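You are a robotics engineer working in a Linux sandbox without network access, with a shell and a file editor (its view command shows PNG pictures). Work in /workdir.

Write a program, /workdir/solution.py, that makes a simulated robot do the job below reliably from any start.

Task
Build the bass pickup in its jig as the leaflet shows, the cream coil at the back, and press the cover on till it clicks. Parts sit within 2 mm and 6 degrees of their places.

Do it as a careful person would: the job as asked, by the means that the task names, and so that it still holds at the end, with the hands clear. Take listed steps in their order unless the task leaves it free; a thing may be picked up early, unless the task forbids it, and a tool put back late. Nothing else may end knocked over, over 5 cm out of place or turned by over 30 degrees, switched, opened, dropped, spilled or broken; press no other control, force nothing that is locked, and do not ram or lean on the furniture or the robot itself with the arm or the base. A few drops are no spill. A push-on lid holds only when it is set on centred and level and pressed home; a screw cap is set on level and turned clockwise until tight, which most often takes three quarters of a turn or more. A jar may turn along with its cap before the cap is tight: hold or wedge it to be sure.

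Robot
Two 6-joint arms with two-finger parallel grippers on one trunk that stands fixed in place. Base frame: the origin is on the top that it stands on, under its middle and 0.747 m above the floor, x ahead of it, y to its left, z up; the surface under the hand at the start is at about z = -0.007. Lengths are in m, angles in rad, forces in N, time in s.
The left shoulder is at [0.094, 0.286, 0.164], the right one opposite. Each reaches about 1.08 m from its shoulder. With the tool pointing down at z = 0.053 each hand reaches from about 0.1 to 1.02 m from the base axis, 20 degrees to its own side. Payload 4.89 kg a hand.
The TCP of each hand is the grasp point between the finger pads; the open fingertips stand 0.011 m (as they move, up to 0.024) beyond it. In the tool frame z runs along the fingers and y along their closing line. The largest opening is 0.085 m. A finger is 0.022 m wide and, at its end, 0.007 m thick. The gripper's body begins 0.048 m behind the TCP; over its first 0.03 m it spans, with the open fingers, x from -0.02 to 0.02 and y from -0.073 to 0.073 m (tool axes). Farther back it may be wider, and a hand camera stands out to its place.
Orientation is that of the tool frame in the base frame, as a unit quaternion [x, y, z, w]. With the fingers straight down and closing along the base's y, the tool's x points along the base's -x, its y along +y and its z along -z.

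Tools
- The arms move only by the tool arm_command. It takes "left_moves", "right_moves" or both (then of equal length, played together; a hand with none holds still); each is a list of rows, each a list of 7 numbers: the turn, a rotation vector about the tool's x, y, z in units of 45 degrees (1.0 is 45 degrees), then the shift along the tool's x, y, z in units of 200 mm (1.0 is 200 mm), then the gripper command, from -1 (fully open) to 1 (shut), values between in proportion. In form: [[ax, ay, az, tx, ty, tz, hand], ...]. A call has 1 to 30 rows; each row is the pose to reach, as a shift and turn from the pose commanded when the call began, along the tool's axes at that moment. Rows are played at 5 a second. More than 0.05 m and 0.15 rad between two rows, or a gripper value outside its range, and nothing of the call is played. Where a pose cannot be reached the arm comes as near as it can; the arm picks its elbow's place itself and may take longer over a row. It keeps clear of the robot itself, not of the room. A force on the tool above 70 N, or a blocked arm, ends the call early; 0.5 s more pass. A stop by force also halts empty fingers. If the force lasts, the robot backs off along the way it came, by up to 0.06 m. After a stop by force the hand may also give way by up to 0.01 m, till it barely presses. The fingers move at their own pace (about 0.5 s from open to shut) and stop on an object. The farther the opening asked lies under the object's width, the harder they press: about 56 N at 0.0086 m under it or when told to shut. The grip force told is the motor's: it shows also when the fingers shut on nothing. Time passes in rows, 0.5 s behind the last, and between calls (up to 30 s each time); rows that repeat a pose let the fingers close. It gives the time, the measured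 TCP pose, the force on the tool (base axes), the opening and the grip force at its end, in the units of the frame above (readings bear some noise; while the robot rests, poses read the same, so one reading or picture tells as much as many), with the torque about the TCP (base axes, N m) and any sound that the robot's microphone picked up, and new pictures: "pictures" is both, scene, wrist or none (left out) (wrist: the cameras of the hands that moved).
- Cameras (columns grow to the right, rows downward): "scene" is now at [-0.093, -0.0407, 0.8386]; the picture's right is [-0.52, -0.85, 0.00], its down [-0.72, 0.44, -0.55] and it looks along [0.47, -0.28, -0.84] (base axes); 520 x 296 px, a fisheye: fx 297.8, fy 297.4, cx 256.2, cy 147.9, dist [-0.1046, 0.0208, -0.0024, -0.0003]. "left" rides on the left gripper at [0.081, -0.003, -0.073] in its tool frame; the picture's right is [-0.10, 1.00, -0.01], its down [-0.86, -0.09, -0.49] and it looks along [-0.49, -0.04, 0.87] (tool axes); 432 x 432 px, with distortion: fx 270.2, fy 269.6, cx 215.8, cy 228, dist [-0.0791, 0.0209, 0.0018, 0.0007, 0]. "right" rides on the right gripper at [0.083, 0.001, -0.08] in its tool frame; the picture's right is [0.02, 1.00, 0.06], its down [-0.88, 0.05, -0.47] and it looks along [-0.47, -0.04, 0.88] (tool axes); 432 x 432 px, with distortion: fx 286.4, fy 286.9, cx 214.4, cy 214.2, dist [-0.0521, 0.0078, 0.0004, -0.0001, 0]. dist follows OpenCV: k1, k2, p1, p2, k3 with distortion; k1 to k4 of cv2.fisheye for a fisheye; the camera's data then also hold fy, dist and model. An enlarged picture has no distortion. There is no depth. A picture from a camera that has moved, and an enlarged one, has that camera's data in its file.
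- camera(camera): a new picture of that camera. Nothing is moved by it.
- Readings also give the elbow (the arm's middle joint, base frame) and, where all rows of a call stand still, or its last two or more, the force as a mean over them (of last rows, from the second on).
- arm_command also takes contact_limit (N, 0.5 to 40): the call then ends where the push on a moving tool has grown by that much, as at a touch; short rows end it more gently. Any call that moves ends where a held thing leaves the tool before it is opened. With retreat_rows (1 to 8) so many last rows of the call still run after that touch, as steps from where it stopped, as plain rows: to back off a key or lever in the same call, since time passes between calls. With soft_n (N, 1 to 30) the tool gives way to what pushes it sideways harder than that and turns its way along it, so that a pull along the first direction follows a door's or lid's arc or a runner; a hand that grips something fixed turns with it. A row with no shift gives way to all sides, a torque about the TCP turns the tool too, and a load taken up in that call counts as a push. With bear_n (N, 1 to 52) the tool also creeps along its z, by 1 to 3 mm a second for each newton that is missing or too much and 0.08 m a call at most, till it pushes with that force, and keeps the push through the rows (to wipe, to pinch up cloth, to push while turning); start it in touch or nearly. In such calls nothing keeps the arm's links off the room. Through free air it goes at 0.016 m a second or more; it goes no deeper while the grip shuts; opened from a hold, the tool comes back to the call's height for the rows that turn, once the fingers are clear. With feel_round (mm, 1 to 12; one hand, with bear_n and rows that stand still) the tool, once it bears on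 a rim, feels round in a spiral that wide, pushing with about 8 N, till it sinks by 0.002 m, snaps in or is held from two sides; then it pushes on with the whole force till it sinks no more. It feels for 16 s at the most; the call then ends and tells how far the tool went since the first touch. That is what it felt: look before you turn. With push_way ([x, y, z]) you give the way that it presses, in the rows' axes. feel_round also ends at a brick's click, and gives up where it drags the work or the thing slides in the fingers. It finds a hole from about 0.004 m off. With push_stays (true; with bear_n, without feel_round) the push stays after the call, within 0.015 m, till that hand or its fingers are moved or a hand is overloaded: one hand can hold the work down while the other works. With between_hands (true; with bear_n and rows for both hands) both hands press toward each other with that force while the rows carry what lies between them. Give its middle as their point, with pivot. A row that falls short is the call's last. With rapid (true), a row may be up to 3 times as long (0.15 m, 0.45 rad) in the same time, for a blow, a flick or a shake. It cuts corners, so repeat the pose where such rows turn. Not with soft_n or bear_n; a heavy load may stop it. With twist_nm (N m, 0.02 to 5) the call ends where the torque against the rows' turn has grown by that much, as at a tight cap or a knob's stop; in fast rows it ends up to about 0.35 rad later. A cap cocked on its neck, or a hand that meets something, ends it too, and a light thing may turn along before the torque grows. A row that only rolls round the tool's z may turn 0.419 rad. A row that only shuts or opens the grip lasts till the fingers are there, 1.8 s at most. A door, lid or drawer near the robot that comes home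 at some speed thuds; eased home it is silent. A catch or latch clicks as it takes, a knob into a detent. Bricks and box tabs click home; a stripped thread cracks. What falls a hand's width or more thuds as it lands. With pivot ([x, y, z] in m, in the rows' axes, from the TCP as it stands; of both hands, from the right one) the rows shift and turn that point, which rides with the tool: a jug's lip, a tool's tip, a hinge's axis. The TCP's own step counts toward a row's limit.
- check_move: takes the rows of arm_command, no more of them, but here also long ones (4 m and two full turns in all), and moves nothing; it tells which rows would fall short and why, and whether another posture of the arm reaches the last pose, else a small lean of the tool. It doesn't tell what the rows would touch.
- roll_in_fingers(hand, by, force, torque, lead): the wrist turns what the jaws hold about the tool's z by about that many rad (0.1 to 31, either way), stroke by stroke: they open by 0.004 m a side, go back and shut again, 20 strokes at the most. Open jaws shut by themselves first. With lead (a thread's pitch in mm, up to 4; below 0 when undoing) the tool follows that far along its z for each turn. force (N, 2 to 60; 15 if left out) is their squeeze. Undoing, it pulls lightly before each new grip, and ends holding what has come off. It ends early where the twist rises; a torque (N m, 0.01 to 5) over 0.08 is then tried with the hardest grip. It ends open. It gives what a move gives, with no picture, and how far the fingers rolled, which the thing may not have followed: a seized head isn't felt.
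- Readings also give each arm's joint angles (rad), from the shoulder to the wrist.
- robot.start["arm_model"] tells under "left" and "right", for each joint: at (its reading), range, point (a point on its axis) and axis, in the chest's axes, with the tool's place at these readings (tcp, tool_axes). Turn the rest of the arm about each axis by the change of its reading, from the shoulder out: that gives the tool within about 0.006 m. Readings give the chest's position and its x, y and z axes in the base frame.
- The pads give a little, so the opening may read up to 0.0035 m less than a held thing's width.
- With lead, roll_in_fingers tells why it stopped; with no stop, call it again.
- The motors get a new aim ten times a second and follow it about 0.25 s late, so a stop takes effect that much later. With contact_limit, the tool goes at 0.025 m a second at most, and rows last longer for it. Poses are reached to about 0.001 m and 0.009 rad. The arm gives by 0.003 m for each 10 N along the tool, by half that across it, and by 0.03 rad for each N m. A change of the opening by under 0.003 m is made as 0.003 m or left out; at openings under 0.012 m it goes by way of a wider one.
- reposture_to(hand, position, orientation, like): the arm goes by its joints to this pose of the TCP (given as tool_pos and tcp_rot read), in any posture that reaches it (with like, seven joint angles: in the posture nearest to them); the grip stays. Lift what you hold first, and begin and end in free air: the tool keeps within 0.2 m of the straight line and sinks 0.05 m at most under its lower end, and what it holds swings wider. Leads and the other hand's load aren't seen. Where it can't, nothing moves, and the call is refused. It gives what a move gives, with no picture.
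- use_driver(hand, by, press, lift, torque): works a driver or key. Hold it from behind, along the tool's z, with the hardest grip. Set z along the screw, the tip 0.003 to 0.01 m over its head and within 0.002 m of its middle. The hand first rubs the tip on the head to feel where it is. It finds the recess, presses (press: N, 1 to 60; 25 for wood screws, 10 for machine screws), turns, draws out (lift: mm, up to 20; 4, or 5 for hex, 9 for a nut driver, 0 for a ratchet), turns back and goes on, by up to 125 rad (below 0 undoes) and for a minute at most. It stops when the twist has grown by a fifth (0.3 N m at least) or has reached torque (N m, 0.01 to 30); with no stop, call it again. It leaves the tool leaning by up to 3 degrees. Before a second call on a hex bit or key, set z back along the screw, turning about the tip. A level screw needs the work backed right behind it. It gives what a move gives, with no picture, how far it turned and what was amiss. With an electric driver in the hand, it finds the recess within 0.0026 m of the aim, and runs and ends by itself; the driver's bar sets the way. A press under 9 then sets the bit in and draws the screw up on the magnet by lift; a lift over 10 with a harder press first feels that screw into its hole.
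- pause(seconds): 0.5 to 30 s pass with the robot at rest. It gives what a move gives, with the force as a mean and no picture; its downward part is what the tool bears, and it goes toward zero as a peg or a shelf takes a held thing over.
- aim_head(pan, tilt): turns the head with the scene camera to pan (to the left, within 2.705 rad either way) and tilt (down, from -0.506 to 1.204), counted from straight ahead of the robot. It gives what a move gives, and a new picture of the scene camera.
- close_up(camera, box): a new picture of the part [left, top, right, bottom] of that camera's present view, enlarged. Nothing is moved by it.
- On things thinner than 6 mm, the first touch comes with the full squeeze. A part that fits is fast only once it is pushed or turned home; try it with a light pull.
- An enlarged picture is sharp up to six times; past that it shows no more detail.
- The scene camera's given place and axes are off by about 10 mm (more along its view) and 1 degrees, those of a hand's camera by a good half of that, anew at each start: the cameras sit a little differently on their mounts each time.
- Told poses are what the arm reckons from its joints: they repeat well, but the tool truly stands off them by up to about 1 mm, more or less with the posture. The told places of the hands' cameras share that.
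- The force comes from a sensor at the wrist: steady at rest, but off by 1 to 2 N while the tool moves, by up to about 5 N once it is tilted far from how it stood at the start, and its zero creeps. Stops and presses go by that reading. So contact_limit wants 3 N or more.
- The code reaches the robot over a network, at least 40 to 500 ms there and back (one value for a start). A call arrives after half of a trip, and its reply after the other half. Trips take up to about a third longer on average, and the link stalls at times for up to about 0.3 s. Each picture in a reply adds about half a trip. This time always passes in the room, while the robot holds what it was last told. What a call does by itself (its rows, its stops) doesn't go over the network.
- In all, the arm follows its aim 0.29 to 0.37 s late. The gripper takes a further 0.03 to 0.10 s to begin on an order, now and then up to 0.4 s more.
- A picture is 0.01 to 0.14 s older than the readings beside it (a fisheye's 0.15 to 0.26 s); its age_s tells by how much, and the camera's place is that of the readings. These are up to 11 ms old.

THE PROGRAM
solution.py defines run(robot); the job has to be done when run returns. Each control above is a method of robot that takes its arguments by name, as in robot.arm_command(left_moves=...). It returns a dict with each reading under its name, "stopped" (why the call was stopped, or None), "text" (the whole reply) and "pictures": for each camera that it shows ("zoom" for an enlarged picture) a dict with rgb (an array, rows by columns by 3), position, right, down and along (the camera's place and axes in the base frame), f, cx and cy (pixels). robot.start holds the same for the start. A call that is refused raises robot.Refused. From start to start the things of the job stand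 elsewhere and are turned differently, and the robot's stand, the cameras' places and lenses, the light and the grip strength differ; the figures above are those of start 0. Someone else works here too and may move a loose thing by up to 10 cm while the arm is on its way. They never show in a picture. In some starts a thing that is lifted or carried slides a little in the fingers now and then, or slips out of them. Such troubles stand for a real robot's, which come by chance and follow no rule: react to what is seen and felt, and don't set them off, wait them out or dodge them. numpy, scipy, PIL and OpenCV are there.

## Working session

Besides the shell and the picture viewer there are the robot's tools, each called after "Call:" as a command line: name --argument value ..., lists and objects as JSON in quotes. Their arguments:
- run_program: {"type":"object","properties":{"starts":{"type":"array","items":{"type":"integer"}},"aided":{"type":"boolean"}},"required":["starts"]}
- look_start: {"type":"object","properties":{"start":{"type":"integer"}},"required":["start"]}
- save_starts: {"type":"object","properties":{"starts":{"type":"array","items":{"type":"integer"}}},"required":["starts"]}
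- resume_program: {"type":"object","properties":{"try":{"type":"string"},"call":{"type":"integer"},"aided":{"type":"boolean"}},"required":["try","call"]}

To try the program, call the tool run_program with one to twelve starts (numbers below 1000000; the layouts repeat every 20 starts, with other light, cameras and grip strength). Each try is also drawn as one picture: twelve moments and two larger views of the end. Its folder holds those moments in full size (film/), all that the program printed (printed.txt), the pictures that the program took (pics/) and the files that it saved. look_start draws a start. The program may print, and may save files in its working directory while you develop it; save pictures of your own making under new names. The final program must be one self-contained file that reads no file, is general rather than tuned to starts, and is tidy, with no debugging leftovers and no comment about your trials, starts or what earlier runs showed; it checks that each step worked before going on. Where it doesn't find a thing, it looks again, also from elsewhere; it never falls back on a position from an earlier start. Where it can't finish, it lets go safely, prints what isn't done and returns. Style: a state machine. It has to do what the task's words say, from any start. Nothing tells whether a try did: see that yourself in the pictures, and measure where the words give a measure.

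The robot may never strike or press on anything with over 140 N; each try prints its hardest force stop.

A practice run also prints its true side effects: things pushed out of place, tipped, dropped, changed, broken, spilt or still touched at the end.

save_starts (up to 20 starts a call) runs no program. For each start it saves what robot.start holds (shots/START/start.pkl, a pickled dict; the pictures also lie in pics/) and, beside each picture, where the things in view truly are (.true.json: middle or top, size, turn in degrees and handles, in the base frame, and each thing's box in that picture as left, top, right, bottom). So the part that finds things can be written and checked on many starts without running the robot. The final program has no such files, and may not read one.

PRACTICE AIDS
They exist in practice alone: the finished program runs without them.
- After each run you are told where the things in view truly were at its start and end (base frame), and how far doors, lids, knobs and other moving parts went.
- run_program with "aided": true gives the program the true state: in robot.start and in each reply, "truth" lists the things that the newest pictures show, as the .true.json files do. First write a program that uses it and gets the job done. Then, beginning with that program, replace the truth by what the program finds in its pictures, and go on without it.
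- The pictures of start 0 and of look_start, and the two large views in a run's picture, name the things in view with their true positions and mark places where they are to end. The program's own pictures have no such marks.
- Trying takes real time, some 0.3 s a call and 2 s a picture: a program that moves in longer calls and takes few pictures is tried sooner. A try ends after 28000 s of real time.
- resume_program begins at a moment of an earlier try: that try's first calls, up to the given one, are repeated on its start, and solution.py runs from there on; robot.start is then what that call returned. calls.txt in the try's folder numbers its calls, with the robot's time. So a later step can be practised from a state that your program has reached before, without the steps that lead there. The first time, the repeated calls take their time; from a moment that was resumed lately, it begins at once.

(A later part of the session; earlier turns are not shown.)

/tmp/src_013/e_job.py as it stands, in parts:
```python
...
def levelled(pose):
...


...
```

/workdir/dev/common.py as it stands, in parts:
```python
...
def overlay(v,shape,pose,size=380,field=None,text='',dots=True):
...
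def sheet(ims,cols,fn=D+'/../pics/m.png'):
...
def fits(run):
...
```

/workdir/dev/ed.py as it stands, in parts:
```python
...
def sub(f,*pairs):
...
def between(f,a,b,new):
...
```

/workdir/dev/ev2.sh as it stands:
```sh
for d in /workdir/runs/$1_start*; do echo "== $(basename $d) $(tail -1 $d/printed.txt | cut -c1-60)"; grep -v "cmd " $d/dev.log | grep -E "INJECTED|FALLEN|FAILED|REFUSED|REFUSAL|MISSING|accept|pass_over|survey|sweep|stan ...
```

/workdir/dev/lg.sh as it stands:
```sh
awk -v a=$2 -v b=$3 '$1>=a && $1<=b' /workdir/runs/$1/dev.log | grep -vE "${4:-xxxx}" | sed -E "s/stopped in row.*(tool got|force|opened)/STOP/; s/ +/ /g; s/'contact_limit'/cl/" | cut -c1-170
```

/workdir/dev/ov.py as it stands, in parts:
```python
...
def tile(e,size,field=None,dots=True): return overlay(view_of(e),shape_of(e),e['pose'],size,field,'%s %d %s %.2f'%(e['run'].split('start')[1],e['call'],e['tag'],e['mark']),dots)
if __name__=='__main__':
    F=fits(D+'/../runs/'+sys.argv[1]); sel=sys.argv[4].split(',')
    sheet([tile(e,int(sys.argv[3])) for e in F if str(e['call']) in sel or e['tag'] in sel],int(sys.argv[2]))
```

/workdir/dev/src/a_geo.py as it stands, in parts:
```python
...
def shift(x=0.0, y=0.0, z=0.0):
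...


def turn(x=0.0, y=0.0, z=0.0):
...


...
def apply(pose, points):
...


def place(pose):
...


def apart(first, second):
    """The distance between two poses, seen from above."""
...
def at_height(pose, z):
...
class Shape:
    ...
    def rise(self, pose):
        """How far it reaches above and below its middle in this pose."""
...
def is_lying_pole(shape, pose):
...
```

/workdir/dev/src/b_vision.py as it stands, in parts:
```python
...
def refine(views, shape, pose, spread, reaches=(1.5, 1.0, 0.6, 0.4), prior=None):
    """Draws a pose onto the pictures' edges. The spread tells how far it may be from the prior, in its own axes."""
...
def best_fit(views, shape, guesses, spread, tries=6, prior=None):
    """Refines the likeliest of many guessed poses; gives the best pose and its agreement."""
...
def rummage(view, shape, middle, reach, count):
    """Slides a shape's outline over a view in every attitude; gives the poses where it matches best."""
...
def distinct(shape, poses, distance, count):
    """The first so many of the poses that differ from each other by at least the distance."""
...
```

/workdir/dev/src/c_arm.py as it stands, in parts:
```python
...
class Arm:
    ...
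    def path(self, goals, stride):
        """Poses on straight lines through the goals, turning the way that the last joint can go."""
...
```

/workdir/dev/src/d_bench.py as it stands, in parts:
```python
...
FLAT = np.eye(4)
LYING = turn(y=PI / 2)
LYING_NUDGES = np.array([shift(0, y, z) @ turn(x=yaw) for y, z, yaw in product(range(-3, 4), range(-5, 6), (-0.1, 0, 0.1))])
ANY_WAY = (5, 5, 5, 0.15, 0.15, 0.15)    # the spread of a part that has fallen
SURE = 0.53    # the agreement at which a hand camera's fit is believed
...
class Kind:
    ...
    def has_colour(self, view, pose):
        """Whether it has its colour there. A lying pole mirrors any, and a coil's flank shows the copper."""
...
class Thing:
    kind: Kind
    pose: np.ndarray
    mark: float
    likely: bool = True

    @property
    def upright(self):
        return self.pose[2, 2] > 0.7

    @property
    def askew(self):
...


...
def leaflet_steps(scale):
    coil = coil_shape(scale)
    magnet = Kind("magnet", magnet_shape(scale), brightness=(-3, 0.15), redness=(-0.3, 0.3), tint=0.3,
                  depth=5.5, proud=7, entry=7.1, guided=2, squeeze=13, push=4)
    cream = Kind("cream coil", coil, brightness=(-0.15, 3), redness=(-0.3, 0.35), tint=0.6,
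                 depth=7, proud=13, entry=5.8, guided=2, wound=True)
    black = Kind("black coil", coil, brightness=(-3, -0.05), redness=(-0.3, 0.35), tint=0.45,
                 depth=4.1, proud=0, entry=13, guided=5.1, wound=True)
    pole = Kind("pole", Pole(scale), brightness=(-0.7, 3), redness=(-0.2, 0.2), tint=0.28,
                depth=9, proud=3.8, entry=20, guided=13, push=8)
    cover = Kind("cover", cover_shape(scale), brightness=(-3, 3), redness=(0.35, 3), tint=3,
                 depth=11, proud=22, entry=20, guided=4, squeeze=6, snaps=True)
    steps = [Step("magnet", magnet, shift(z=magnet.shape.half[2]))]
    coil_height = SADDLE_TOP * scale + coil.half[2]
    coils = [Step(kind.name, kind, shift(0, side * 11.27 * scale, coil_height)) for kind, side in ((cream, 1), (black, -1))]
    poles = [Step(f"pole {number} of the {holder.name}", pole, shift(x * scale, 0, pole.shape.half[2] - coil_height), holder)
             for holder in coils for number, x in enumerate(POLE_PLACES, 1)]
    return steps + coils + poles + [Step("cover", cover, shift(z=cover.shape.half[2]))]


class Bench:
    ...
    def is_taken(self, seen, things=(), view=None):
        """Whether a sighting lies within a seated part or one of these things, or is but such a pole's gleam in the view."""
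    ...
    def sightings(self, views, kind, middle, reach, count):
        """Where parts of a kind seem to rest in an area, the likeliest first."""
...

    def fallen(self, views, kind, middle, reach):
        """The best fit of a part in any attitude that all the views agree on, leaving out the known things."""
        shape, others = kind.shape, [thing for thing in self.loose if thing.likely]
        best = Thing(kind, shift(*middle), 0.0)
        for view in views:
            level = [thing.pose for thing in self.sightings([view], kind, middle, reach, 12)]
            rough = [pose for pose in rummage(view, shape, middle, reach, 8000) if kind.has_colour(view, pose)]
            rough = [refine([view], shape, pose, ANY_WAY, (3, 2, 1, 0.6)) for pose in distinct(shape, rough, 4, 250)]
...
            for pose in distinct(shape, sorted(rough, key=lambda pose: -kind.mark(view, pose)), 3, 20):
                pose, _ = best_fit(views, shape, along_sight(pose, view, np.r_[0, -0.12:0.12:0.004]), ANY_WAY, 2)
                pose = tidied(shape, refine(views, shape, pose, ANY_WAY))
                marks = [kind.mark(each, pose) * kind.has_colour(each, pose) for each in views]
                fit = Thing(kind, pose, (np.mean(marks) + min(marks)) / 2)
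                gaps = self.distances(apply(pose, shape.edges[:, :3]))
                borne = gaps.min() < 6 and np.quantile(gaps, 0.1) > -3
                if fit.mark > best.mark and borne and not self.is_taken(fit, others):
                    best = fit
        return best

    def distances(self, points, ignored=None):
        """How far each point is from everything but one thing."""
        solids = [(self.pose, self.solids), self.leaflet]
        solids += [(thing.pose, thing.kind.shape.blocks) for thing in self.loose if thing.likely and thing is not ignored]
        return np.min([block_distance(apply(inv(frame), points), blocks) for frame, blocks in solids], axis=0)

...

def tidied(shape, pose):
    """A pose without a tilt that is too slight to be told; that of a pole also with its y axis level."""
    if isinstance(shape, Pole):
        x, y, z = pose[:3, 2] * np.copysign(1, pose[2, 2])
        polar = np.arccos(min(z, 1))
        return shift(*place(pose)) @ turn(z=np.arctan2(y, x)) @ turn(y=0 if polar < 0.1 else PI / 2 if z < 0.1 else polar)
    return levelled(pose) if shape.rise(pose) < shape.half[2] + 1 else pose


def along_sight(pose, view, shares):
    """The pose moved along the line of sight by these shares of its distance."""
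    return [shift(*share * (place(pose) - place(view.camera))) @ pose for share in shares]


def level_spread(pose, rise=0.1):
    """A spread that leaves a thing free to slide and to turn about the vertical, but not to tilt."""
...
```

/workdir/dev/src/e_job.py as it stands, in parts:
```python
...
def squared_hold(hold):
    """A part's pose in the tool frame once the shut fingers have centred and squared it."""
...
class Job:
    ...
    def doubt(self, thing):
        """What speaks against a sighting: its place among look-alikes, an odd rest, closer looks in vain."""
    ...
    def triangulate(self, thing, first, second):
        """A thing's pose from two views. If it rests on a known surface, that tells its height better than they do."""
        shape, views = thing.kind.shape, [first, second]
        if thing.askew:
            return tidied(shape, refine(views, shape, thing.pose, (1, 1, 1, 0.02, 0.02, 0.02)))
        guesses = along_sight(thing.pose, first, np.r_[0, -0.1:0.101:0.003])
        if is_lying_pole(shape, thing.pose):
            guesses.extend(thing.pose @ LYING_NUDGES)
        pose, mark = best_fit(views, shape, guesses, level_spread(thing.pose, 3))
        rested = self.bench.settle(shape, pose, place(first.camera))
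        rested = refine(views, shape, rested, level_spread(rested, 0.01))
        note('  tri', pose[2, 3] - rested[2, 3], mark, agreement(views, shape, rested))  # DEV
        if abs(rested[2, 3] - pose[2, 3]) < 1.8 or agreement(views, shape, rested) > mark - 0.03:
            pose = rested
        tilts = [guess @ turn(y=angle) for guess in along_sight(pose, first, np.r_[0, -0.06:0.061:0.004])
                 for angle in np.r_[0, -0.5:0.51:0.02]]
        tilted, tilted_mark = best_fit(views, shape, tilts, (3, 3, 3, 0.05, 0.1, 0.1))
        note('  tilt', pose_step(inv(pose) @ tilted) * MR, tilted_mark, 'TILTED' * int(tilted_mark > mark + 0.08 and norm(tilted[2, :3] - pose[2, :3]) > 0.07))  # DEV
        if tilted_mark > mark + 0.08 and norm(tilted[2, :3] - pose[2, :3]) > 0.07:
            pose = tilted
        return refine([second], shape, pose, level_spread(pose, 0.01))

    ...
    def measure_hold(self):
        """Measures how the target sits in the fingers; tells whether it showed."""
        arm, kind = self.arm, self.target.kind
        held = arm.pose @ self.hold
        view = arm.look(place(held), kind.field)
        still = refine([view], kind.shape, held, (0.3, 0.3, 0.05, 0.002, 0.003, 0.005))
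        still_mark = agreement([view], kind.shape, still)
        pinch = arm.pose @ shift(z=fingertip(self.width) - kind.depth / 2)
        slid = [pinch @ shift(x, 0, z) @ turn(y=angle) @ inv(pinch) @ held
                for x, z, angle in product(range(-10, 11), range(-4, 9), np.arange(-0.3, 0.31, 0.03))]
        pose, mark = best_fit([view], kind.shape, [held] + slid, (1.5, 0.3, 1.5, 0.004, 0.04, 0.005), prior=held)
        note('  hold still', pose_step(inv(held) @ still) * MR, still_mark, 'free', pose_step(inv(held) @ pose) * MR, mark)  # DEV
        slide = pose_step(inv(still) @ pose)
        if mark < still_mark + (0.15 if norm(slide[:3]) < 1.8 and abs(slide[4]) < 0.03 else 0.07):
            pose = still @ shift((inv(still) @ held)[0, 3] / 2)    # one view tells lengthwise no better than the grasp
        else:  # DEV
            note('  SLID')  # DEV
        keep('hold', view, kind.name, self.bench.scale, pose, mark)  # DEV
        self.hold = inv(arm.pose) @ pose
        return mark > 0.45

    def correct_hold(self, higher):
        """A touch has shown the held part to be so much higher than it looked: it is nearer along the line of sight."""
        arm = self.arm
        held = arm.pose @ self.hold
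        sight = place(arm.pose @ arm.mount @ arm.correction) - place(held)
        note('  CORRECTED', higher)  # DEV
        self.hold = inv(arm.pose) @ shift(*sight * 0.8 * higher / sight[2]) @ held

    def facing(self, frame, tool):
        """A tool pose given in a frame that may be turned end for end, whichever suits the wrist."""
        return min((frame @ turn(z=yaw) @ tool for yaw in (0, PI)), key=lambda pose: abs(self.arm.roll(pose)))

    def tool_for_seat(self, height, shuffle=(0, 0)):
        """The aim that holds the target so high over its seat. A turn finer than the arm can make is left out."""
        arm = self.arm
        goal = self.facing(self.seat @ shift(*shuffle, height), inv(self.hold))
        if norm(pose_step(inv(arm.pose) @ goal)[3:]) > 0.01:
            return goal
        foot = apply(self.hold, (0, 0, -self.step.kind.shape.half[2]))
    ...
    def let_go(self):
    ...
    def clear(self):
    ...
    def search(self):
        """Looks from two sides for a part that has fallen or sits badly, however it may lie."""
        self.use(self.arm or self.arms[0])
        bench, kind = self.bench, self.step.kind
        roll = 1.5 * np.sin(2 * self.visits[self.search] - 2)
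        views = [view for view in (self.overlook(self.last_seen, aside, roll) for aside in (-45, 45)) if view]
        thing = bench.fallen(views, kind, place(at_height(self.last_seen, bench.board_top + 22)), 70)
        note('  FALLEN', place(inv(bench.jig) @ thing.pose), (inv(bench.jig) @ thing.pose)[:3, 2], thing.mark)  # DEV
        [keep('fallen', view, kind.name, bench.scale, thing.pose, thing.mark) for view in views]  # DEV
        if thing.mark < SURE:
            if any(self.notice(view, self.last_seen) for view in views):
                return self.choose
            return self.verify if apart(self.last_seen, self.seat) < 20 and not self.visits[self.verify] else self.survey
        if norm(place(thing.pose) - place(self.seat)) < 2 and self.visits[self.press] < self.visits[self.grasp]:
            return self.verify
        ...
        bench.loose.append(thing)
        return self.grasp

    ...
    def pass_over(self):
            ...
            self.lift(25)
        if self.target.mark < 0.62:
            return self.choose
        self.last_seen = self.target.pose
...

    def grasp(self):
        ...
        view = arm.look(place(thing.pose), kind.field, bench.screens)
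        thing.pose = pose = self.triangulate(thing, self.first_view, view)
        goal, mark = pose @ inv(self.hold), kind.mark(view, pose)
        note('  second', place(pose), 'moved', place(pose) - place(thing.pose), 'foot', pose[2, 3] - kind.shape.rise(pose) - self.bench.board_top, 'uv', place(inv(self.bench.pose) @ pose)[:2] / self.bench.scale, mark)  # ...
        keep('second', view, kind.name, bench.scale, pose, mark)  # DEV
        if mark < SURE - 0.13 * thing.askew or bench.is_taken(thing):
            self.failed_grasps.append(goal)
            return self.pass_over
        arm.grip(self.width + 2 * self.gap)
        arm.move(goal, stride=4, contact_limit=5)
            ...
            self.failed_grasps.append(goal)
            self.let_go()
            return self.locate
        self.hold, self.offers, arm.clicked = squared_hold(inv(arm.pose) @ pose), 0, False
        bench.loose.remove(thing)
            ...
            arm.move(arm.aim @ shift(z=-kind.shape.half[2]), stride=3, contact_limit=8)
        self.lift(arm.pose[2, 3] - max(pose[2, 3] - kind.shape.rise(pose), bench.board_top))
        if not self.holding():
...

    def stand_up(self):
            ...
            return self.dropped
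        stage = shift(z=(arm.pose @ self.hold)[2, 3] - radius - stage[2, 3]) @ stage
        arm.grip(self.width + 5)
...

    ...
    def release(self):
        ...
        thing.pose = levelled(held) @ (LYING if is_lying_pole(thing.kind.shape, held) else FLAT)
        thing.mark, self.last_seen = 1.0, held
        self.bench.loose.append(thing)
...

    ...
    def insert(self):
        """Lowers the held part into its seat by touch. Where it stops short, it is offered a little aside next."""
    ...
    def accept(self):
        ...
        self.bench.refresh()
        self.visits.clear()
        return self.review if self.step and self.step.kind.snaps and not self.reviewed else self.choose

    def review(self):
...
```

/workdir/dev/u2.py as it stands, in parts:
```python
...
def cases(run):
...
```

Call:
run_program --starts '[24,26,28,29]'

```text
start 24: the program ran to its end; ended at 1231 s after 837 calls; force stops 0; side effects: none; picture: runs/020_start24/film.png
truly, at the start (base frame, m): bar magnet middle [0.136, 0.219, 0.013], turned -84.0 degrees; cream coil middle [0.198, 0.225, 0.01], turned -84.0 degrees; black coil middle [0.259, 0.231, 0.01], turned -84.0 degrees; pole piece middle [0.333, -0.098, 0.015], turned 8.0 degrees; pickup cover middle [0.331, 0.038, 0.015], turned 174.0 degrees; pickup leaflet middle [0.539, 0.077, 0.124], turned -84.0 degrees; blue band t-shirt middle [0.612, 0.476, 0.033], its own corners (two of the hem, then the upper outer ends) [[0.592, 0.587, -0.007], [0.636, 0.462, -0.007], [0.48, 0.556, -0.007], [0.667, 0.554, -0.007]], the middle of its top edge [0.594, 0.348, -0.005], 13% lying open
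truly, at the end (base frame, m): cream coil middle [0.232, 0.047, 0.031], turned -84.0 degrees; black coil middle [0.209, 0.044, 0.031], turned -85.0 degrees; pole piece middle [0.23, 0.073, 0.029], turned -94.0 degrees; pole piece middle [0.235, 0.02, 0.029], turned 132.0 degrees; pole piece middle [0.21, 0.035, 0.029], turned 125.0 degrees; pole piece middle [0.231, 0.055, 0.029], turned -140.0 degrees; pole piece middle [0.211, 0.018, 0.029], turned 3.0 degrees; pole piece middle [0.207, 0.071, 0.029], turned -159.0 degrees; pole piece middle [0.233, 0.037, 0.029], turned 130.0 degrees; pole piece middle [0.209, 0.054, 0.029], turned -138.0 degrees; pickup cover middle [0.221, 0.045, 0.029], turned 96.0 degrees; pickup base plate middle [0.221, 0.045, 0.022], turned -84.0 degrees; pickup kit board middle [0.263, 0.05, 0.005], turned -84.0 degrees; pickup leaflet middle [0.539, 0.077, 0.124], turned -84.0 degrees
The pickup is built and its cover has clicked home.

start 26: the program ran to its end; ended at 833 s after 560 calls; force stops 0; side effects: none; picture: runs/020_start26/film.png
truly, at the start (base frame, m): bar magnet middle [0.225, 0.252, 0.02], turned -84.0 degrees; cream coil middle [0.289, 0.259, 0.016], turned -84.0 degrees; black coil middle [0.364, 0.198, 0.016], turned 71.0 degrees; pole piece middle [0.438, -0.075, 0.022], turned -41.0 degrees; pole piece middle [0.471, -0.05, 0.022], turned 64.0 degrees; pole piece middle [0.515, 0.085, 0.022], turned 63.0 degrees; pickup cover middle [0.437, 0.095, 0.022], turned 38.0 degrees; pickup leaflet middle [0.634, 0.107, 0.13], turned -84.0 degrees; pickup kit board middle [0.357, 0.078, 0.011], turned -84.0 degrees; pickup base plate middle [0.313, 0.073, 0.029], turned -84.0 degrees
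truly, at the end (base frame, m): bar magnet middle [0.314, 0.073, 0.027], turned -84.0 degrees; cream coil middle [0.325, 0.075, 0.038], turned -84.0 degrees; black coil middle [0.302, 0.073, 0.038], turned 96.0 degrees; pole piece middle [0.318, 0.094, 0.05], turned 68.0 degrees; pole piece middle [0.471, -0.05, 0.022], turned 64.0 degrees; pole piece middle [0.196, 0.153, 0.022], turned -142.0 degrees; pole piece middle [0.253, 0.231, 0.022], turned -34.0 degrees; pole piece middle [0.515, 0.085, 0.022], turned 63.0 degrees; pole piece middle [0.376, 0.14, 0.022], turned 60.0 degrees; pickup cover middle [0.437, 0.095, 0.022], turned 38.0 degrees; pickup base plate middle [0.314, 0.074, 0.029], turned -84.0 degrees; pickup kit board middle [0.357, 0.078, 0.011], turned -84.0 degrees; pickup leaflet middle [0.634, 0.107, 0.13], turned -84.0 degrees
Not done: pole 1 of the cream coil, pole 2 of the cream coil, pole 3 of the cream coil, pole 4 of the cream coil, pole 1 of the black coil, pole 2 of the black coil, pole 3 of the black coil, pole 4 of the black coil, cover

start 28: the program ran to its end; ended at 1207 s after 816 calls; force stops 0; side effects: none; picture: runs/020_start28/film.png
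truly, at the start (base frame, m): bar magnet middle [0.277, 0.232, 0.022], turned 81.0 degrees; cream coil middle [0.296, 0.16, 0.018], turned -120.0 degrees; black coil middle [0.392, 0.219, 0.018], turned -97.0 degrees; pole piece middle [0.379, -0.023, 0.023], turned -103.0 degrees; pickup cover middle [0.427, 0.084, 0.023], turned 66.0 degrees; pickup leaflet middle [0.633, 0.016, 0.132], turned -96.0 degrees; pickup base plate middle [0.311, 0.041, 0.031], turned -97.0 degrees; blue band t-shirt middle [0.789, 0.376, 0.041], its own corners (two of the hem, then the upper outer ends) [[0.793, 0.488, 0.001], [0.809, 0.356, 0.0], [0.678, 0.483, 0.0], [0.86, 0.44, 0.0]], the middle of its top edge [0.743, 0.255, 0.002], 13% lying open
truly, at the end (base frame, m): cream coil middle [0.324, 0.039, 0.04], turned -97.0 degrees; black coil middle [0.3, 0.043, 0.04], turned -97.0 degrees; pole piece middle [0.302, 0.052, 0.038], turned 97.0 degrees; pole piece middle [0.299, 0.033, 0.038], turned 72.0 degrees; pole piece middle [0.323, 0.03, 0.038], turned -178.0 degrees; pole piece middle [0.327, 0.068, 0.038], turned -108.0 degrees; pole piece middle [0.297, 0.015, 0.038], turned -153.0 degrees; pole piece middle [0.304, 0.07, 0.038], turned -52.0 degrees; pole piece middle [0.32, 0.011, 0.038], turned -64.0 degrees; pole piece middle [0.325, 0.049, 0.038], turned 141.0 degrees; pickup cover middle [0.312, 0.041, 0.038], turned 83.0 degrees; pickup base plate middle [0.312, 0.041, 0.031], turned -97.0 degrees; pickup kit board middle [0.355, 0.035, 0.013], turned -97.0 degrees; pickup leaflet middle [0.633, 0.016, 0.132], turned -96.0 degrees
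The pickup is built and its cover has clicked home.

start 29: the program ran to its end; ended at 1171 s after 744 calls; force stops 0; side effects: none; picture: runs/020_start29/film.png
truly, at the start (base frame, m): bar magnet middle [0.251, 0.235, 0.017], turned -96.0 degrees; cream coil middle [0.314, 0.228, 0.013], turned -96.0 degrees; black coil middle [0.386, 0.166, 0.013], turned 57.0 degrees; pole piece middle [0.275, -0.288, 0.007], turned 108.0 degrees; pickup cover middle [0.407, 0.03, 0.018], turned 138.0 degrees; pickup leaflet middle [0.618, 0.02, 0.127], turned -96.0 degrees; blue band t-shirt middle [0.771, 0.387, 0.036], its own corners (two of the hem, then the upper outer ends) [[0.774, 0.5, -0.004], [0.792, 0.368, -0.004], [0.659, 0.493, -0.004], [0.841, 0.452, -0.004]], the middle of its top edge [0.727, 0.266, -0.002], 13% lying open
truly, at the end (base frame, m): cream coil middle [0.309, 0.045, 0.035], turned -96.0 degrees; black coil middle [0.286, 0.048, 0.035], turned 84.0 degrees; pole piece middle [0.152, 0.206, 0.007], turned -97.0 degrees; pole piece middle [0.136, 0.01, 0.007], turned -107.0 degrees; pole piece middle [0.372, 0.068, 0.018], turned -109.0 degrees; pole piece middle [0.301, 0.062, 0.046], turned 131.0 degrees; pole piece middle [0.154, -0.032, 0.007], turned 178.0 degrees; pickup cover middle [0.438, 0.116, 0.018], turned 133.0 degrees; pickup base plate middle [0.298, 0.046, 0.026], turned -96.0 degrees; pickup kit board middle [0.341, 0.042, 0.008], turned -96.0 degrees; pickup leaflet middle [0.618, 0.02, 0.127], turned -96.0 degrees
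Not done: pole 1 of the cream coil, pole 2 of the cream coil, pole 3 of the cream coil, pole 4 of the cream coil, pole 1 of the black coil, pole 2 of the black coil, pole 3 of the black coil, pole 4 of the black coil, cover
```

```bash
cd /workdir/dev; sh ev2.sh 020 500
```

```text
== 020_start24 The pickup is built and its cover has clicked home.
57 I 40|57 dropped|65 FALLEN [-50 -43 4] -0.06 0.62|73 set_down|98 R|111 PRESSED -0.6|113 accept|
126 I 40|126 dropped|134 FALLEN [-56 -6 15] -0.34 0.6|142 set_down|176 PRESSED 0.19|177 accept|
190 I 80|190 dropped|198 FALLEN [-88 50 2] 0.94 0.73|206 set_down|237 accept|
250 I 8|250 dropped|258 FALLEN [-45 12 12] 0.99 0.79|261 pass_over|261 survey|287 SLID|298 accept|
366 I 40|366 dropped|374 FALLEN [ 35 -15 32] 1. 0.85|394 accept|
407 I 80|407 dropped|415 FALLEN [84 56 -2] 1. 0.75|435 accept|
448 I 60|448 dropped|456 FALLEN [-27 -27 12] 0.96 0.82|466 set_down|470 dropped|479 FALLEN [ 27 -74 -9] 0.17 0.67|488 stand_up|498 SLID|528 accept|
543 stand_up|572 I 80|572 dropped|580 FALLEN [48 40 8] 1. 0.82|600 accept|
613 I 60|613 dropped|621 FALLEN [56 23 8] 1. 0.77|641 accept|
652 stand_up|682 I 60|682 dropped|690 FALLEN [-36 67 -8] 0. 0.66|697 stand_up|707 SLID|737 accept|
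750 I 15|750 dropped|758 FALLEN [ 54 -10 11] 1. 0.79|781 PRESSED -1.04|782 accept|
798 I 8|798 dropped|806 FALLEN [ 0 25 20] 0.89 0.87|834 PRESSED -0.83 True|835 accept|

== 020_start26 Not done: pole 1 of the cream coil, pole 2 of the cream coil
56 I 15|56 dropped|64 FALLEN [-20 0 8] 0.99 0.78|79 R|97 PRESSED -0.35|99 accept|
112 I 3|112 dropped|120 FALLEN [-5 9 14] 1. 0.68|129 SLID|143 PRESSED 0.36|144 accept|
157 I 80|157 dropped|165 FALLEN [-79 35 3] 0.97 0.73|186 accept|
199 I 3|199 dropped|207 FALLEN [-21 5 25] 0. 0.56|210 pass_over|228 R|231 R|234 R|237 R|245 R|248 R|251 R|254 R|262 R|265 R|268 R|271 R|272 set_down|287 PRESSED 5.37|294 FALLEN [-65 63 0] 0.73 0.53|302 pass_over|302 survey|328 SLID|333 R|336 R|339 R|342 R|350 R|358 R|361 R|364 R|372 R|375 R|378 R|381 R|382 set_down|397 PRESSED 5.37|404 FALLEN [-19. 5.45 23.37] 0. 0.61|409 GRASP FAILED|417 FALLEN [-19 4 27] 0. 0.6|420 pass_over|433 SLID|438 R|441 R|444 R|447 R|455 R|458 R|461 R|464 R|472 R|475 R|

== 020_start28 The pickup is built and its cover has clicked home.
56 I 8|56 dropped|64 FALLEN [-10 -1 7] 0.99 0.68|89 PRESSED -0.61|91 accept|
104 I 25|104 dropped|112 FALLEN [-34 -0 17] 0.96 0.51|131 R|134 R|137 R|140 R|157 PRESSED 0.24|158 accept|
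171 I 25|171 dropped|179 FALLEN [-23 -61 -1] -0. 0.58|187 set_down|218 accept|
231 I 8|231 dropped|239 FALLEN [-13 -68 -7] 0. 0.71|246 stand_up|286 accept|
299 I 15|299 dropped|307 FALLEN [13 70 -8] 0. 0.64|314 stand_up|354 accept|
367 I 3|367 dropped|375 FALLEN [16 76 -9] 0. 0.64|382 stand_up|422 accept|
435 I 60|435 dropped|443 FALLEN [ 91 -16 -1] 0.97 0.69|453 SLID|467 PRESSED -0.34|468 accept|
481 I 3|481 dropped|489 FALLEN [ 0 5 26] 0.31 0.56|492 pass_over|516 accept|
529 I 15|529 dropped|537 FALLEN [-21 -35 13] 1. 0.81|551 R|560 accept|
573 I 80|573 dropped|581 FALLEN [ 92 -49 -1] 0.99 0.67|584 pass_over|584 survey|601 pass_over|619 R|622 R|625 R|628 R|636 R|639 R|642 R|645 R|653 R|656 R|668 PRESSED -0.54|669 accept|
680 stand_up|690 SLID|709 I 60|709 dropped|717 FALLEN [25 60 -1] 0.95 0.67|727 SLID|727 set_down|761 PRESSED -0.54|762 accept|
778 I 80|778 dropped|786 FALLEN [-43 80 -2] 1. 0.85|813 PRESSED -0.42 True|814 accept|

== 020_start29 Not done: pole 1 of the cream coil, pole 2 of the cream coil
126 pass_over|126 survey|151 I 3|151 dropped|159 FALLEN [-13 -1 8] 0.99 0.8|174 R|177 R|180 R|183 R|191 R|194 R|197 R|200 R|208 R|221 PRESSED -0.5|223 accept|
236 I 60|236 dropped|244 FALLEN [-70 5 9] 0.93 0.69|268 PRESSED 0.28|269 accept|
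280 set_down|300 I 40|300 dropped|308 FALLEN [-105 37 -1] 0.99 0.77|329 accept|
342 I 15|342 dropped|350 FALLEN [-0 4 32] 0.99 0.78|353 pass_over|353 survey|382 R|389 R|396 R|403 R|410 R|417 R|424 R|431 R|439 R|442 R|445 R|448 R|449 set_down|464 PRESSED 4.99|471 FALLEN [-13 1 25] 0. 0.62|475 pass_over|475 survey|505 R|508 R|511 R|514 R|522 R|525 R|528 R|531 R|539 R|542 R|545 R|548 R|549 set_down|564 PRESSED 4.39|571 FALLEN [-12 0 24] 0.16 0.58|574 pass_over|592 R|595 R|598 R|601 R|609 R|612 R|615 R|618 R|626 R|629 R|632 R|635 R|636 set_down|651 PRESSED 4.49|658 FALLEN [-12 
```

```bash
cd /workdir/dev; cat > om.py <<'E'
from ov import *
# om.py cols size field run:calls ...
ims=[]
for a in sys.argv[4:]:
    r,sel=a.split(':'); F=fits(glob.glob(D+'/../runs/'+r.replace('_','_start'))[0])
    ims+=[tile(e,int(sys.argv[2]),int(sys.argv[3]) or None) for e in F if str(e['call']) in sel.split(',')]
sheet(ims,int(sys.argv[1]))
E
python om.py 6 255 60 020_26:204,207,210,404,407,420 020_29:350,353,471,474,571,574 020_24:258,261 020_28:486,489,492,581,584,601,614,615; sh lg.sh 020_start26 404 410 | cut -c1-130;  sh lg.sh 020_start28 612 620 | cut -c1-130; sh lg.sh 020_start29 120 127 cmd; sh lg.sh 020_start29 270 280 cmd
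```

```text
404 FALLEN [-19. 5.45 23.37] [0.46 0.89 0. ] 0.61
404 STATE grasp pole 1 of the cream coil
405 plan right cost 6.06 gap 5 yaw -21.49 lean -0.0 refused 0
406 cmd r 7 [301.5 98.5 99. ] err [ 0.13 -0.35 0.01 -2.34 -1.59 -3.11] F [-0.6, -0.3, -0.3] open 33.3 0.0 t 615.5
407 tri 1.01 0.42 0.4
407 tilt [ -1.63 0. 0.45 16.15 -360.94 2.72] 0.53 TILTED
407 second [317.01 93.3 50.6 ] moved [0. 0. 0.] foot 32.69 uv [-18.86 5.81] 0.61
408 cmd r 3 [301.5 98.5 99.1] err [ 0.07 -0.19 -0.09 -2.1 -1.43 -2.79] F [-0.5, -0.5, -0.4] open 19.2 0.0 t 617.4
409 cmd r 9 [297.3 100.9 71.4] err [-3.6 -0.19 -5.86 -0.43 53.31 -0.74] F [0.2, -1.0, 0.7] open 19.2 0.0 {cl: 5} STOP t 620.0
409 GRASP FAILED
410 cmd r 3 [297.1 101.6 71.6] err [ 0.36 0.58 -0.32 3.65 -10.88 -2.58] F [0.2, -1.1, 0.5] open 16.0 0.0 t 621.3
612 cmd r 4 [251.4 -44.4 98.5] err [ 0.02 0.15 -0.9 1.08 0.37 4.01] F [0.8, -0.2, 0.3] open 9.3 49.0 t 905.1
612 STATE carry pole 3 of the black coil
613 cmd r 11 [299.2 33.2 99.9] err [-0.11 -0.65 0.13 -2.82 -0.19 -0.3 ] F [0.2, -0.2, 0.4] open 9.3 49.5 t 908.1
614 hold still [ 0.13 0.17 0. -2.33 -0.12 0. ] 0.71 free [ 0.14 0.13 -0.04 -7.61 1.63 0.02] 0.74
615 jig [ -0.42 1.09 0. -0.01 -0.01 -15.11] 0.43
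616 cmd r 1 [300.1 33.1 93.3] err [-0.11 -0.62 -0.27 -2.54 -0.17 2.55] F [0.8, 0.4, 0.2] open 9.3 49.6 t 909.7
617 cmd r 2 [299.3 33.1 88.9] err [-0. 0.17 0.13 -2.54 -0.17 2.55] F [0.9, -0.1, 1.1] open 9.3 49.5 {cl: 5} t 910.8
617 STATE insert pole 3 of the black coil
618 cmd r 1 [299.2 33. 88. ] err [ 0.11 0.26 -0.47 -2.54 -0.17 2.55] F [0.7, -0.6, 0.9] open 9.3 50.0 {cl: 6} t 911.8
619 cmd r 9 [299.1 33.5 79.9] err [-0.37 0.43 -9.17 -2.54 -0.17 2.55] F [0.1, -0.3, 1.9] open 9.3 50.5 {cl: 8} STOP t 913.8
619 inserted [-0.37 -0.42 13.87] REFUSED
620 cmd r 3 [299.1 33.1 91. ] err [ 0.08 0.27 -0.19 -2.54 -0.17 2.55] F [1.1, -1.0, -0.1] open 9.3 50.0 t 915.2
620 STATE insert pole 3 of the black coil
126 STATE pass_over magnet
126 STATE survey magnet
270 plan right cost 4.65 gap 5 yaw 57.28 lean 0.0 refused 0
273 first [-0.59 -0.47 -0.91] True 0.74
273 STATE grasp black coil
274 plan right cost 4.51 gap 5 yaw 57.45 lean -0.0 refused 0
276 tri -0.2 0.67 0.68
276 tilt [ 0.14 -0.13 -0.39 -20.61 -7.47 -0.35] 0.68 
276 second [386.64 167.52 13.63] moved [0. 0. 0.] foot 0.03 uv [-127.2 73.13] 0.71
280 STATE set_down black coil
```

View /workdir/pics/m.png

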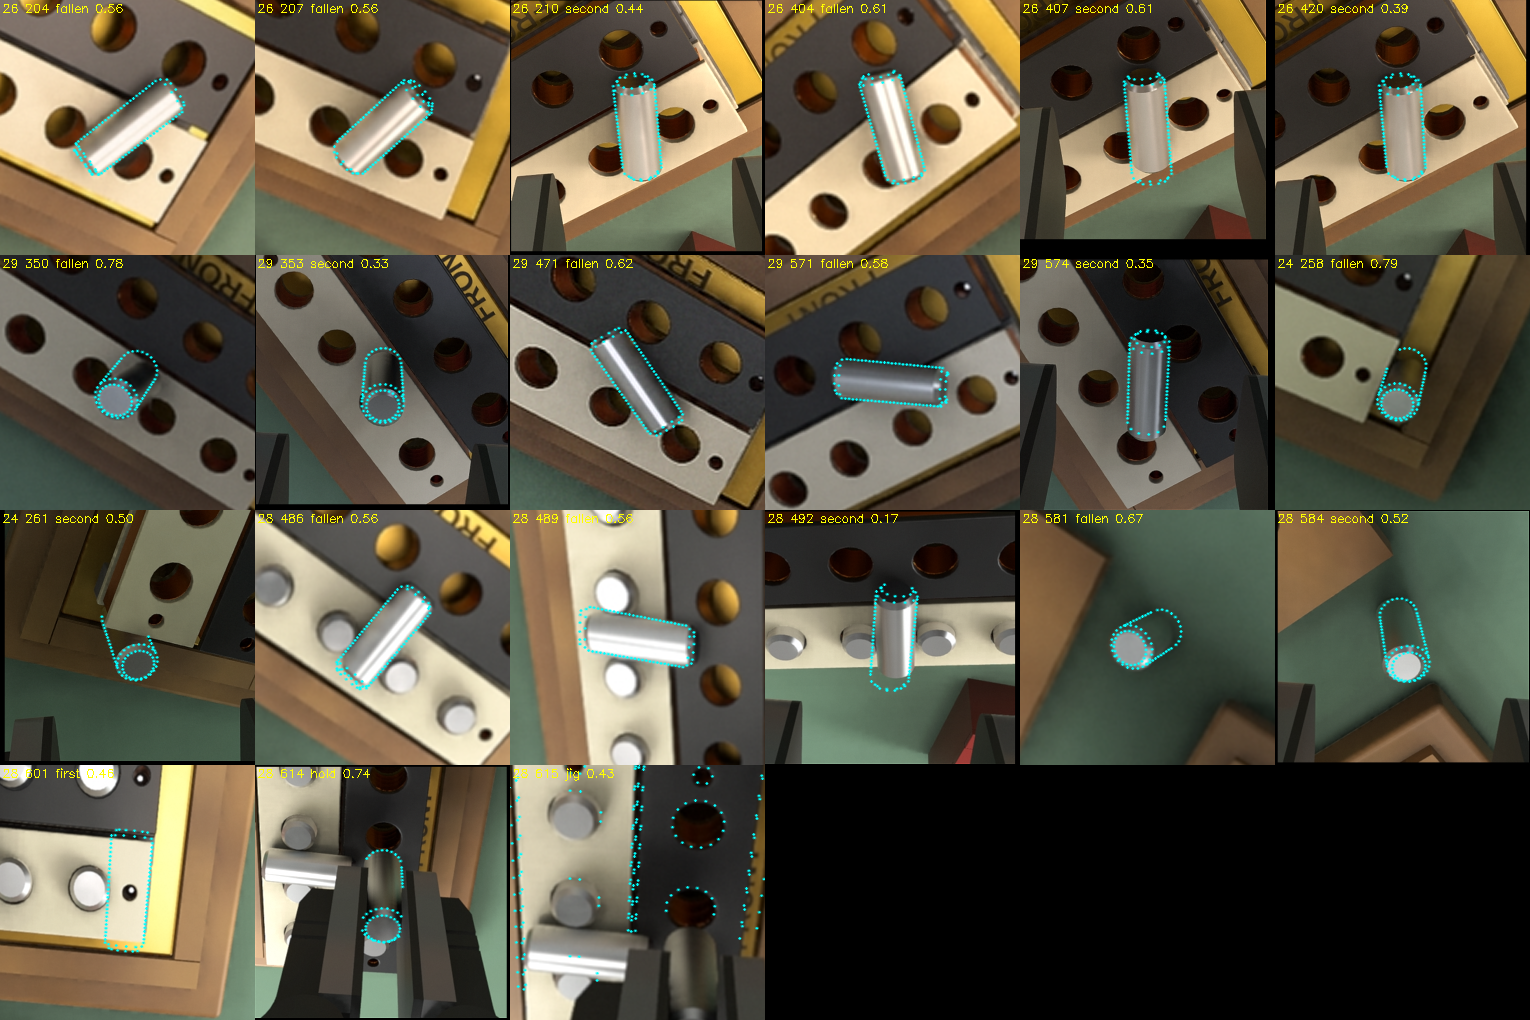

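```bash
cd /workdir/dev; cat > /tmp/e.py <<'E'
import sys; sys.path.insert(0,'/workdir/dev')
from ed import *
between('d_bench.py','    def fallen(','    def distances','''    def fallen(self, views, kind, middle, reach):
        """Fits of a part in any attitude that all the views agree on, leaving out the known things."""
        shape, others = kind.shape, [thing for thing in self.loose if thing.likely]
        for view in views:
            level = [thing.pose for thing in self.sightings([view], kind, middle, reach, 12)]
            rough = [pose for pose in rummage(view, shape, middle, reach, 8000) if kind.has_colour(view, pose)]
            rough = [refine([view], shape, pose, ANY_WAY, (3, 2, 1, 0.6)) for pose in distinct(shape, rough, 4, 250)]
            rough = [pose for pose in level + rough if not self.is_taken(Thing(kind, pose, 0), others)]
            for pose in distinct(shape, sorted(rough, key=lambda pose: -kind.mark(view, pose)), 3, 20):
                fit = kind.fit(views, along_sight(pose, view, np.r_[0, -0.12:0.12:0.004]))
                gaps = self.distances(apply(fit.pose, shape.edges[:, :3]))
                if gaps.min() < 6 and np.quantile(gaps, 0.1) > -3 - 4 * kind.is_pole and not self.is_taken(fit, others):
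                    yield fit

''')
between('d_bench.py','def tidied','def along_sight','''def tidied(shape, pose):
    """A pose without a tilt that is too slight to be told. A pole is taken to stand under its top end or to lie level."""
    if not isinstance(shape, Pole):
        return levelled(pose) if shape.rise(pose) < shape.half[2] + 1 else pose
    axis = pose[:3, 2] * np.copysign(1, pose[2, 2])
    if axis[2] > 0.75:
        return shift(*place(pose) + shape.half[2] * (axis - (0, 0, 1)))
    return shift(*place(pose)) @ turn(z=np.arctan2(axis[1], axis[0])) @ LYING


''')
sub('d_bench.py','''        return mark


@dataclass(eq=False)
class Thing:''','''        return mark

    def fit(self, views, guesses):
        """The fallen thing that several views show near one of the guessed poses, marked mostly by the worst view."""
        def mark(pose):
            marks = [self.mark(view, pose) * self.has_colour(view, pose) for view in views]
            return (np.mean(marks) + min(marks)) / 2

        poses = [refine(views, self.shape, best_fit(views, self.shape, guesses, ANY_WAY, 2)[0], ANY_WAY)]
        if self.is_pole:
            level = tidied(self.shape, poses[0])
            nudges = LYING_NUDGES if is_lying_pole(self.shape, level) else [FLAT]
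            guesses = [shift(z=z) @ level @ nudge for z, nudge in product(range(-3, 4), nudges)]
            poses.append(best_fit(views, self.shape, [level] + guesses, level_spread(level, 1), 3)[0])
        pose = poses[0] if mark(poses[0]) > mark(poses[-1]) + 0.1 else poses[-1]
        return Thing(self, tidied(self.shape, pose), mark(pose), fallen=True)


@dataclass(eq=False)
class Thing:''','''    likely: bool = True
''','''    likely: bool = True
    fallen: bool = False
''','return self.pose[2, 2] < 0.9998 and not (self.kind.is_pole and abs(self.pose[2, 2]) < 0.05)','return self.pose[2, 2] < 0.9998 and not self.kind.is_pole',
'entry=20, guided=13','entry=20, guided=15')
sub('e_job.py','''        thing = bench.fallen(views, kind, place(at_height(self.last_seen, bench.board_top + 22)), 70)
''','''        things = bench.fallen(views, kind, place(at_height(self.last_seen, bench.board_top + 22)), 70)
        thing = max(things, key=lambda thing: thing.mark - self.doubt(thing) / 5, default=Thing(kind, self.seat, 0))
''','''        if thing.mark < SURE:
            if any(''','''        if thing.mark - self.doubt(thing) / 5 < SURE - 0.08:
            if any(''',
'''        if thing.askew:
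            bench.loose.remove(thing)
            self.last_seen = thing.pose
            return self.search
        if not''','''        if not''',
'''        thing.pose = pose = self.triangulate(thing, self.first_view, view)
        goal, mark = pose @ inv(self.hold), kind.mark(view, pose)
''','''        pose = self.triangulate(thing, self.first_view, view)
        mark = kind.mark(view, pose)
''',
'''        if mark < SURE - 0.13 * thing.askew or bench.is_taken(thing):
            self.failed_grasps.append(goal)
            return self.pass_over
''','''        if mark > SURE - 0.1 * thing.fallen and not bench.is_taken(Thing(kind, pose, mark)):
            thing.pose = pose
        elif not thing.fallen:
            self.failed_grasps.append(thing.pose @ inv(self.hold))
            return self.pass_over
        goal = thing.pose @ inv(self.hold)
''','''            self.let_go()
            return self.locate
        self.hold, self.offers, arm.clicked = squared_hold(inv(arm.pose) @ pose), 0, False''','''            self.let_go()
            return self.pass_over if thing.fallen else self.locate
        self.hold, self.offers, arm.clicked = squared_hold(inv(arm.pose) @ thing.pose), 0, False''',
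'max(pose[2, 3] - kind.shape.rise(pose), bench.board_top))','max(thing.pose[2, 3] - kind.shape.rise(thing.pose), bench.board_top))',
'''        if self.target.mark < 0.62:
''','''        if self.target.fallen:
            return self.search
        if self.target.mark < 0.62:
''',
'thing.mark, self.last_seen = 1.0, held','thing.mark, thing.fallen, self.last_seen = 1.0, False, held',
'if tilted_mark > mark + 0.08 and norm(tilted[2, :3] - pose[2, :3]) > 0.07:','if tilted_mark > mark + 0.08 and norm(tilted[2, :3] - pose[2, :3]) > 0.07 and not thing.kind.is_pole:',
'stage = shift(z=(arm.pose @ self.hold)[2, 3] - radius - stage[2, 3]) @ stage','stage = shift(z=np.clip((arm.pose @ self.hold)[2, 3] - radius - stage[2, 3], -0.6, 0.6)) @ stage',
'''        self.visits.clear()
''','''        self.visits.clear()
        self.last_seen = self.bench.jig
''')
E
python /tmp/e.py; cat > u5.py <<'E'
from u2 import *
ims=[]
for run in sys.argv[2:]:
  n=0
  for e,b,V,kind,mid in cases(run):
    if not kind.is_pole: continue
    t0=time.time(); T=sorted(b.fallen(V,kind,mid,70),key=lambda t:-t.mark); t=T[0]; o=next((x for x in T if apart(x.pose,t.pose)>14),None)
    print(run[-2:],e['call'],round(e['mark'],2),place(inv(b.jig)@t.pose).round(1),'U' if t.upright else 'L',round(t.mark,2),'| next',o and round(o.mark,2),round(time.time()-t0),flush=True)
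    ims+=[overlay(v,kind.shape,t.pose,126,45,'%d %.2f'%(e['call'],t.mark)) for v in V]
sheet(ims,12,sys.argv[1])
E
(python u5.py /tmp/1.png 018_start22 019_start25 019_start27 > /tmp/a.txt 2>&1 &) ; python u5.py /tmp/2.png 020_start24 020_start26 020_start28 020_start29; sleep 30; cat /tmp/a.txt;  python -c "
import cv2,numpy as np
cv2.imwrite('../pics/m.png',np.vstack([cv2.imread('/tmp/2.png'),cv2.imread('/tmp/1.png')]))"
```

```text
24 258 0.79 [-45.8  13.4  12.7] U 0.79 | next None 8
24 374 0.85 [ 36.1 -15.4  32.1] U 0.85 | next None 8
24 415 0.75 [83.9 56.4 -1.8] U 0.75 | next None 8
24 456 0.82 [-30.2 -30.1  11.8] U 0.81 | next None 8
24 479 0.67 [ 25.8 -73.5 -15.8] L 0.71 | next 0.2 11
24 580 0.82 [48.8 41.   9. ] U 0.82 | next 0.3 9
24 621 0.77 [55.9 23.1  9. ] U 0.77 | next 0.25 8
24 690 0.66 [-36.8  67.7  -8.2] L 0.67 | next 0.43 9
24 758 0.79 [ 54.4 -10.3  12. ] U 0.79 | next None 8
26 207 0.56 [-21.7   5.6  24.8] L 0.57 | next 0.39 9
26 294 0.53 [-59.9  69.   -1.8] U 0.66 | next 0.54 8
26 404 0.61 [-60.   69.3  -2.7] U 0.75 | next 0.6 9
26 417 0.6 [-60.5  69.3  -3. ] U 0.78 | next 0.61 10
26 504 0.5 [-58.2  69.5  -1.7] U 0.7 | next 0.55 8
28 239 0.71 [-13.4 -68.4  -7.8] L 0.71 | next 0.34 9
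28 307 0.64 [13.6 70.6 -8.4] L 0.64 | next 0.04 10
28 375 0.64 [17.  76.3 -9.3] L 0.64 | next 0.32 10
28 443 0.69 [ 93.6 -16.6  -2.9] U 0.65 | next None 9
28 489 0.56 [ 0.6  4.7 26. ] L 0.55 | next 0.42 9
28 537 0.81 [-20.7 -35.   13.6] U 0.82 | next None 8
28 581 0.67 [ 93.1 -48.1  -2.5] U 0.64 | next None 9
28 717 0.67 [29.  59.8 -2.4] U 0.7 | next 0.32 9
29 350 0.78 [-1.9  5.  32.8] U 0.76 | next 0.3 9
29 471 0.62 [-30.7  69.4  -2.5] U 0.78 | next 0.62 9
29 571 0.58 [-29.7  71.1  -2.4] U 0.7 | next 0.58 9
29 658 0.59 [-29.6  71.   -3.6] U 0.78 | next 0.67 9
29 673 0.37 [-29.6  70.7  -2.3] U 0.73 | next 0.44 8
22 358 0.8 [16.6 31.5 13.1] U 0.81 | next None 8
22 399 0.31 [-9.5 -4.  21.9] L 0.6 | next 0.33 8
22 413 0.35 [-9.2 -3.4 22.6] L 0.61 | next 0.35 9
22 525 0.74 [ 20.2 -12.   24.7] L 0.75 | next 0.57 9
22 627 0.9 [38.4 14.2 32.7] U 0.9 | next 0.19 7
22 672 0.71 [-51.2 -32.7   4.8] L 0.71 | next 0.49 8
22 740 0.64 [  5.1  80.  -11.6] L 0.64 | next 0.31 9
22 808 0.63 [ 36.2 -12.1  25.7] L 0.65 | next 0.5 9
22 833 0.71 [ 19.9 -90.5 -12.1] L 0.72 | next 0.2 12
25 244 0.77 [-11.4  -1.4  32.7] U 0.76 | next 0.33 9
25 289 0.71 [ 80.8  36.3 -10.5] L 0.71 | next 0.19 11
25 357 0.68 [64.9 56.2 -2.4] U 0.69 | next None 9
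25 446 0.63 [59.  68.7 -8.4] L 0.65 | next 0.09 11
25 569 0.92 [ 38.4 -41.6   8.7] U 0.92 | next None 9
25 614 0.71 [ 17.  -68.8 -10.6] L 0.71 | next 0.25 11
25 686 0.7 [93.5 50.9 -6.4] L 0.7 | next 0.26 10
25 774 0.68 [ 88.    9.1 -11.3] L 0.68 | next 0.3 10
27 905 0.74 [91.9 -9.7 -9.8] L 0.75 | next None 11
27 974 0.34 [ 44.3 -16.1   0.5] L 0.35 | next 0.3 9
27 1027 0.66 [-25.4  71.3 -10.7] L 0.66 | next 0.26 10
27 1121 0.72 [ 88.8 -20.7 -10.7] L 0.72 | next 0.32 10
27 1199 0.69 [-13.9  -4.6  33.4] U 0.67 | next None 8
27 1269 0.92 [ 61.8 -29.2  10.2] U 0.93 | next None 9
27 1314 0.77 [ 78.2 -63.7  -1.1] U 0.77 | next None 9
27 1410 0.75 [ -0.7 -78.   -1.2] U 0.77 | next 0.25 9
```

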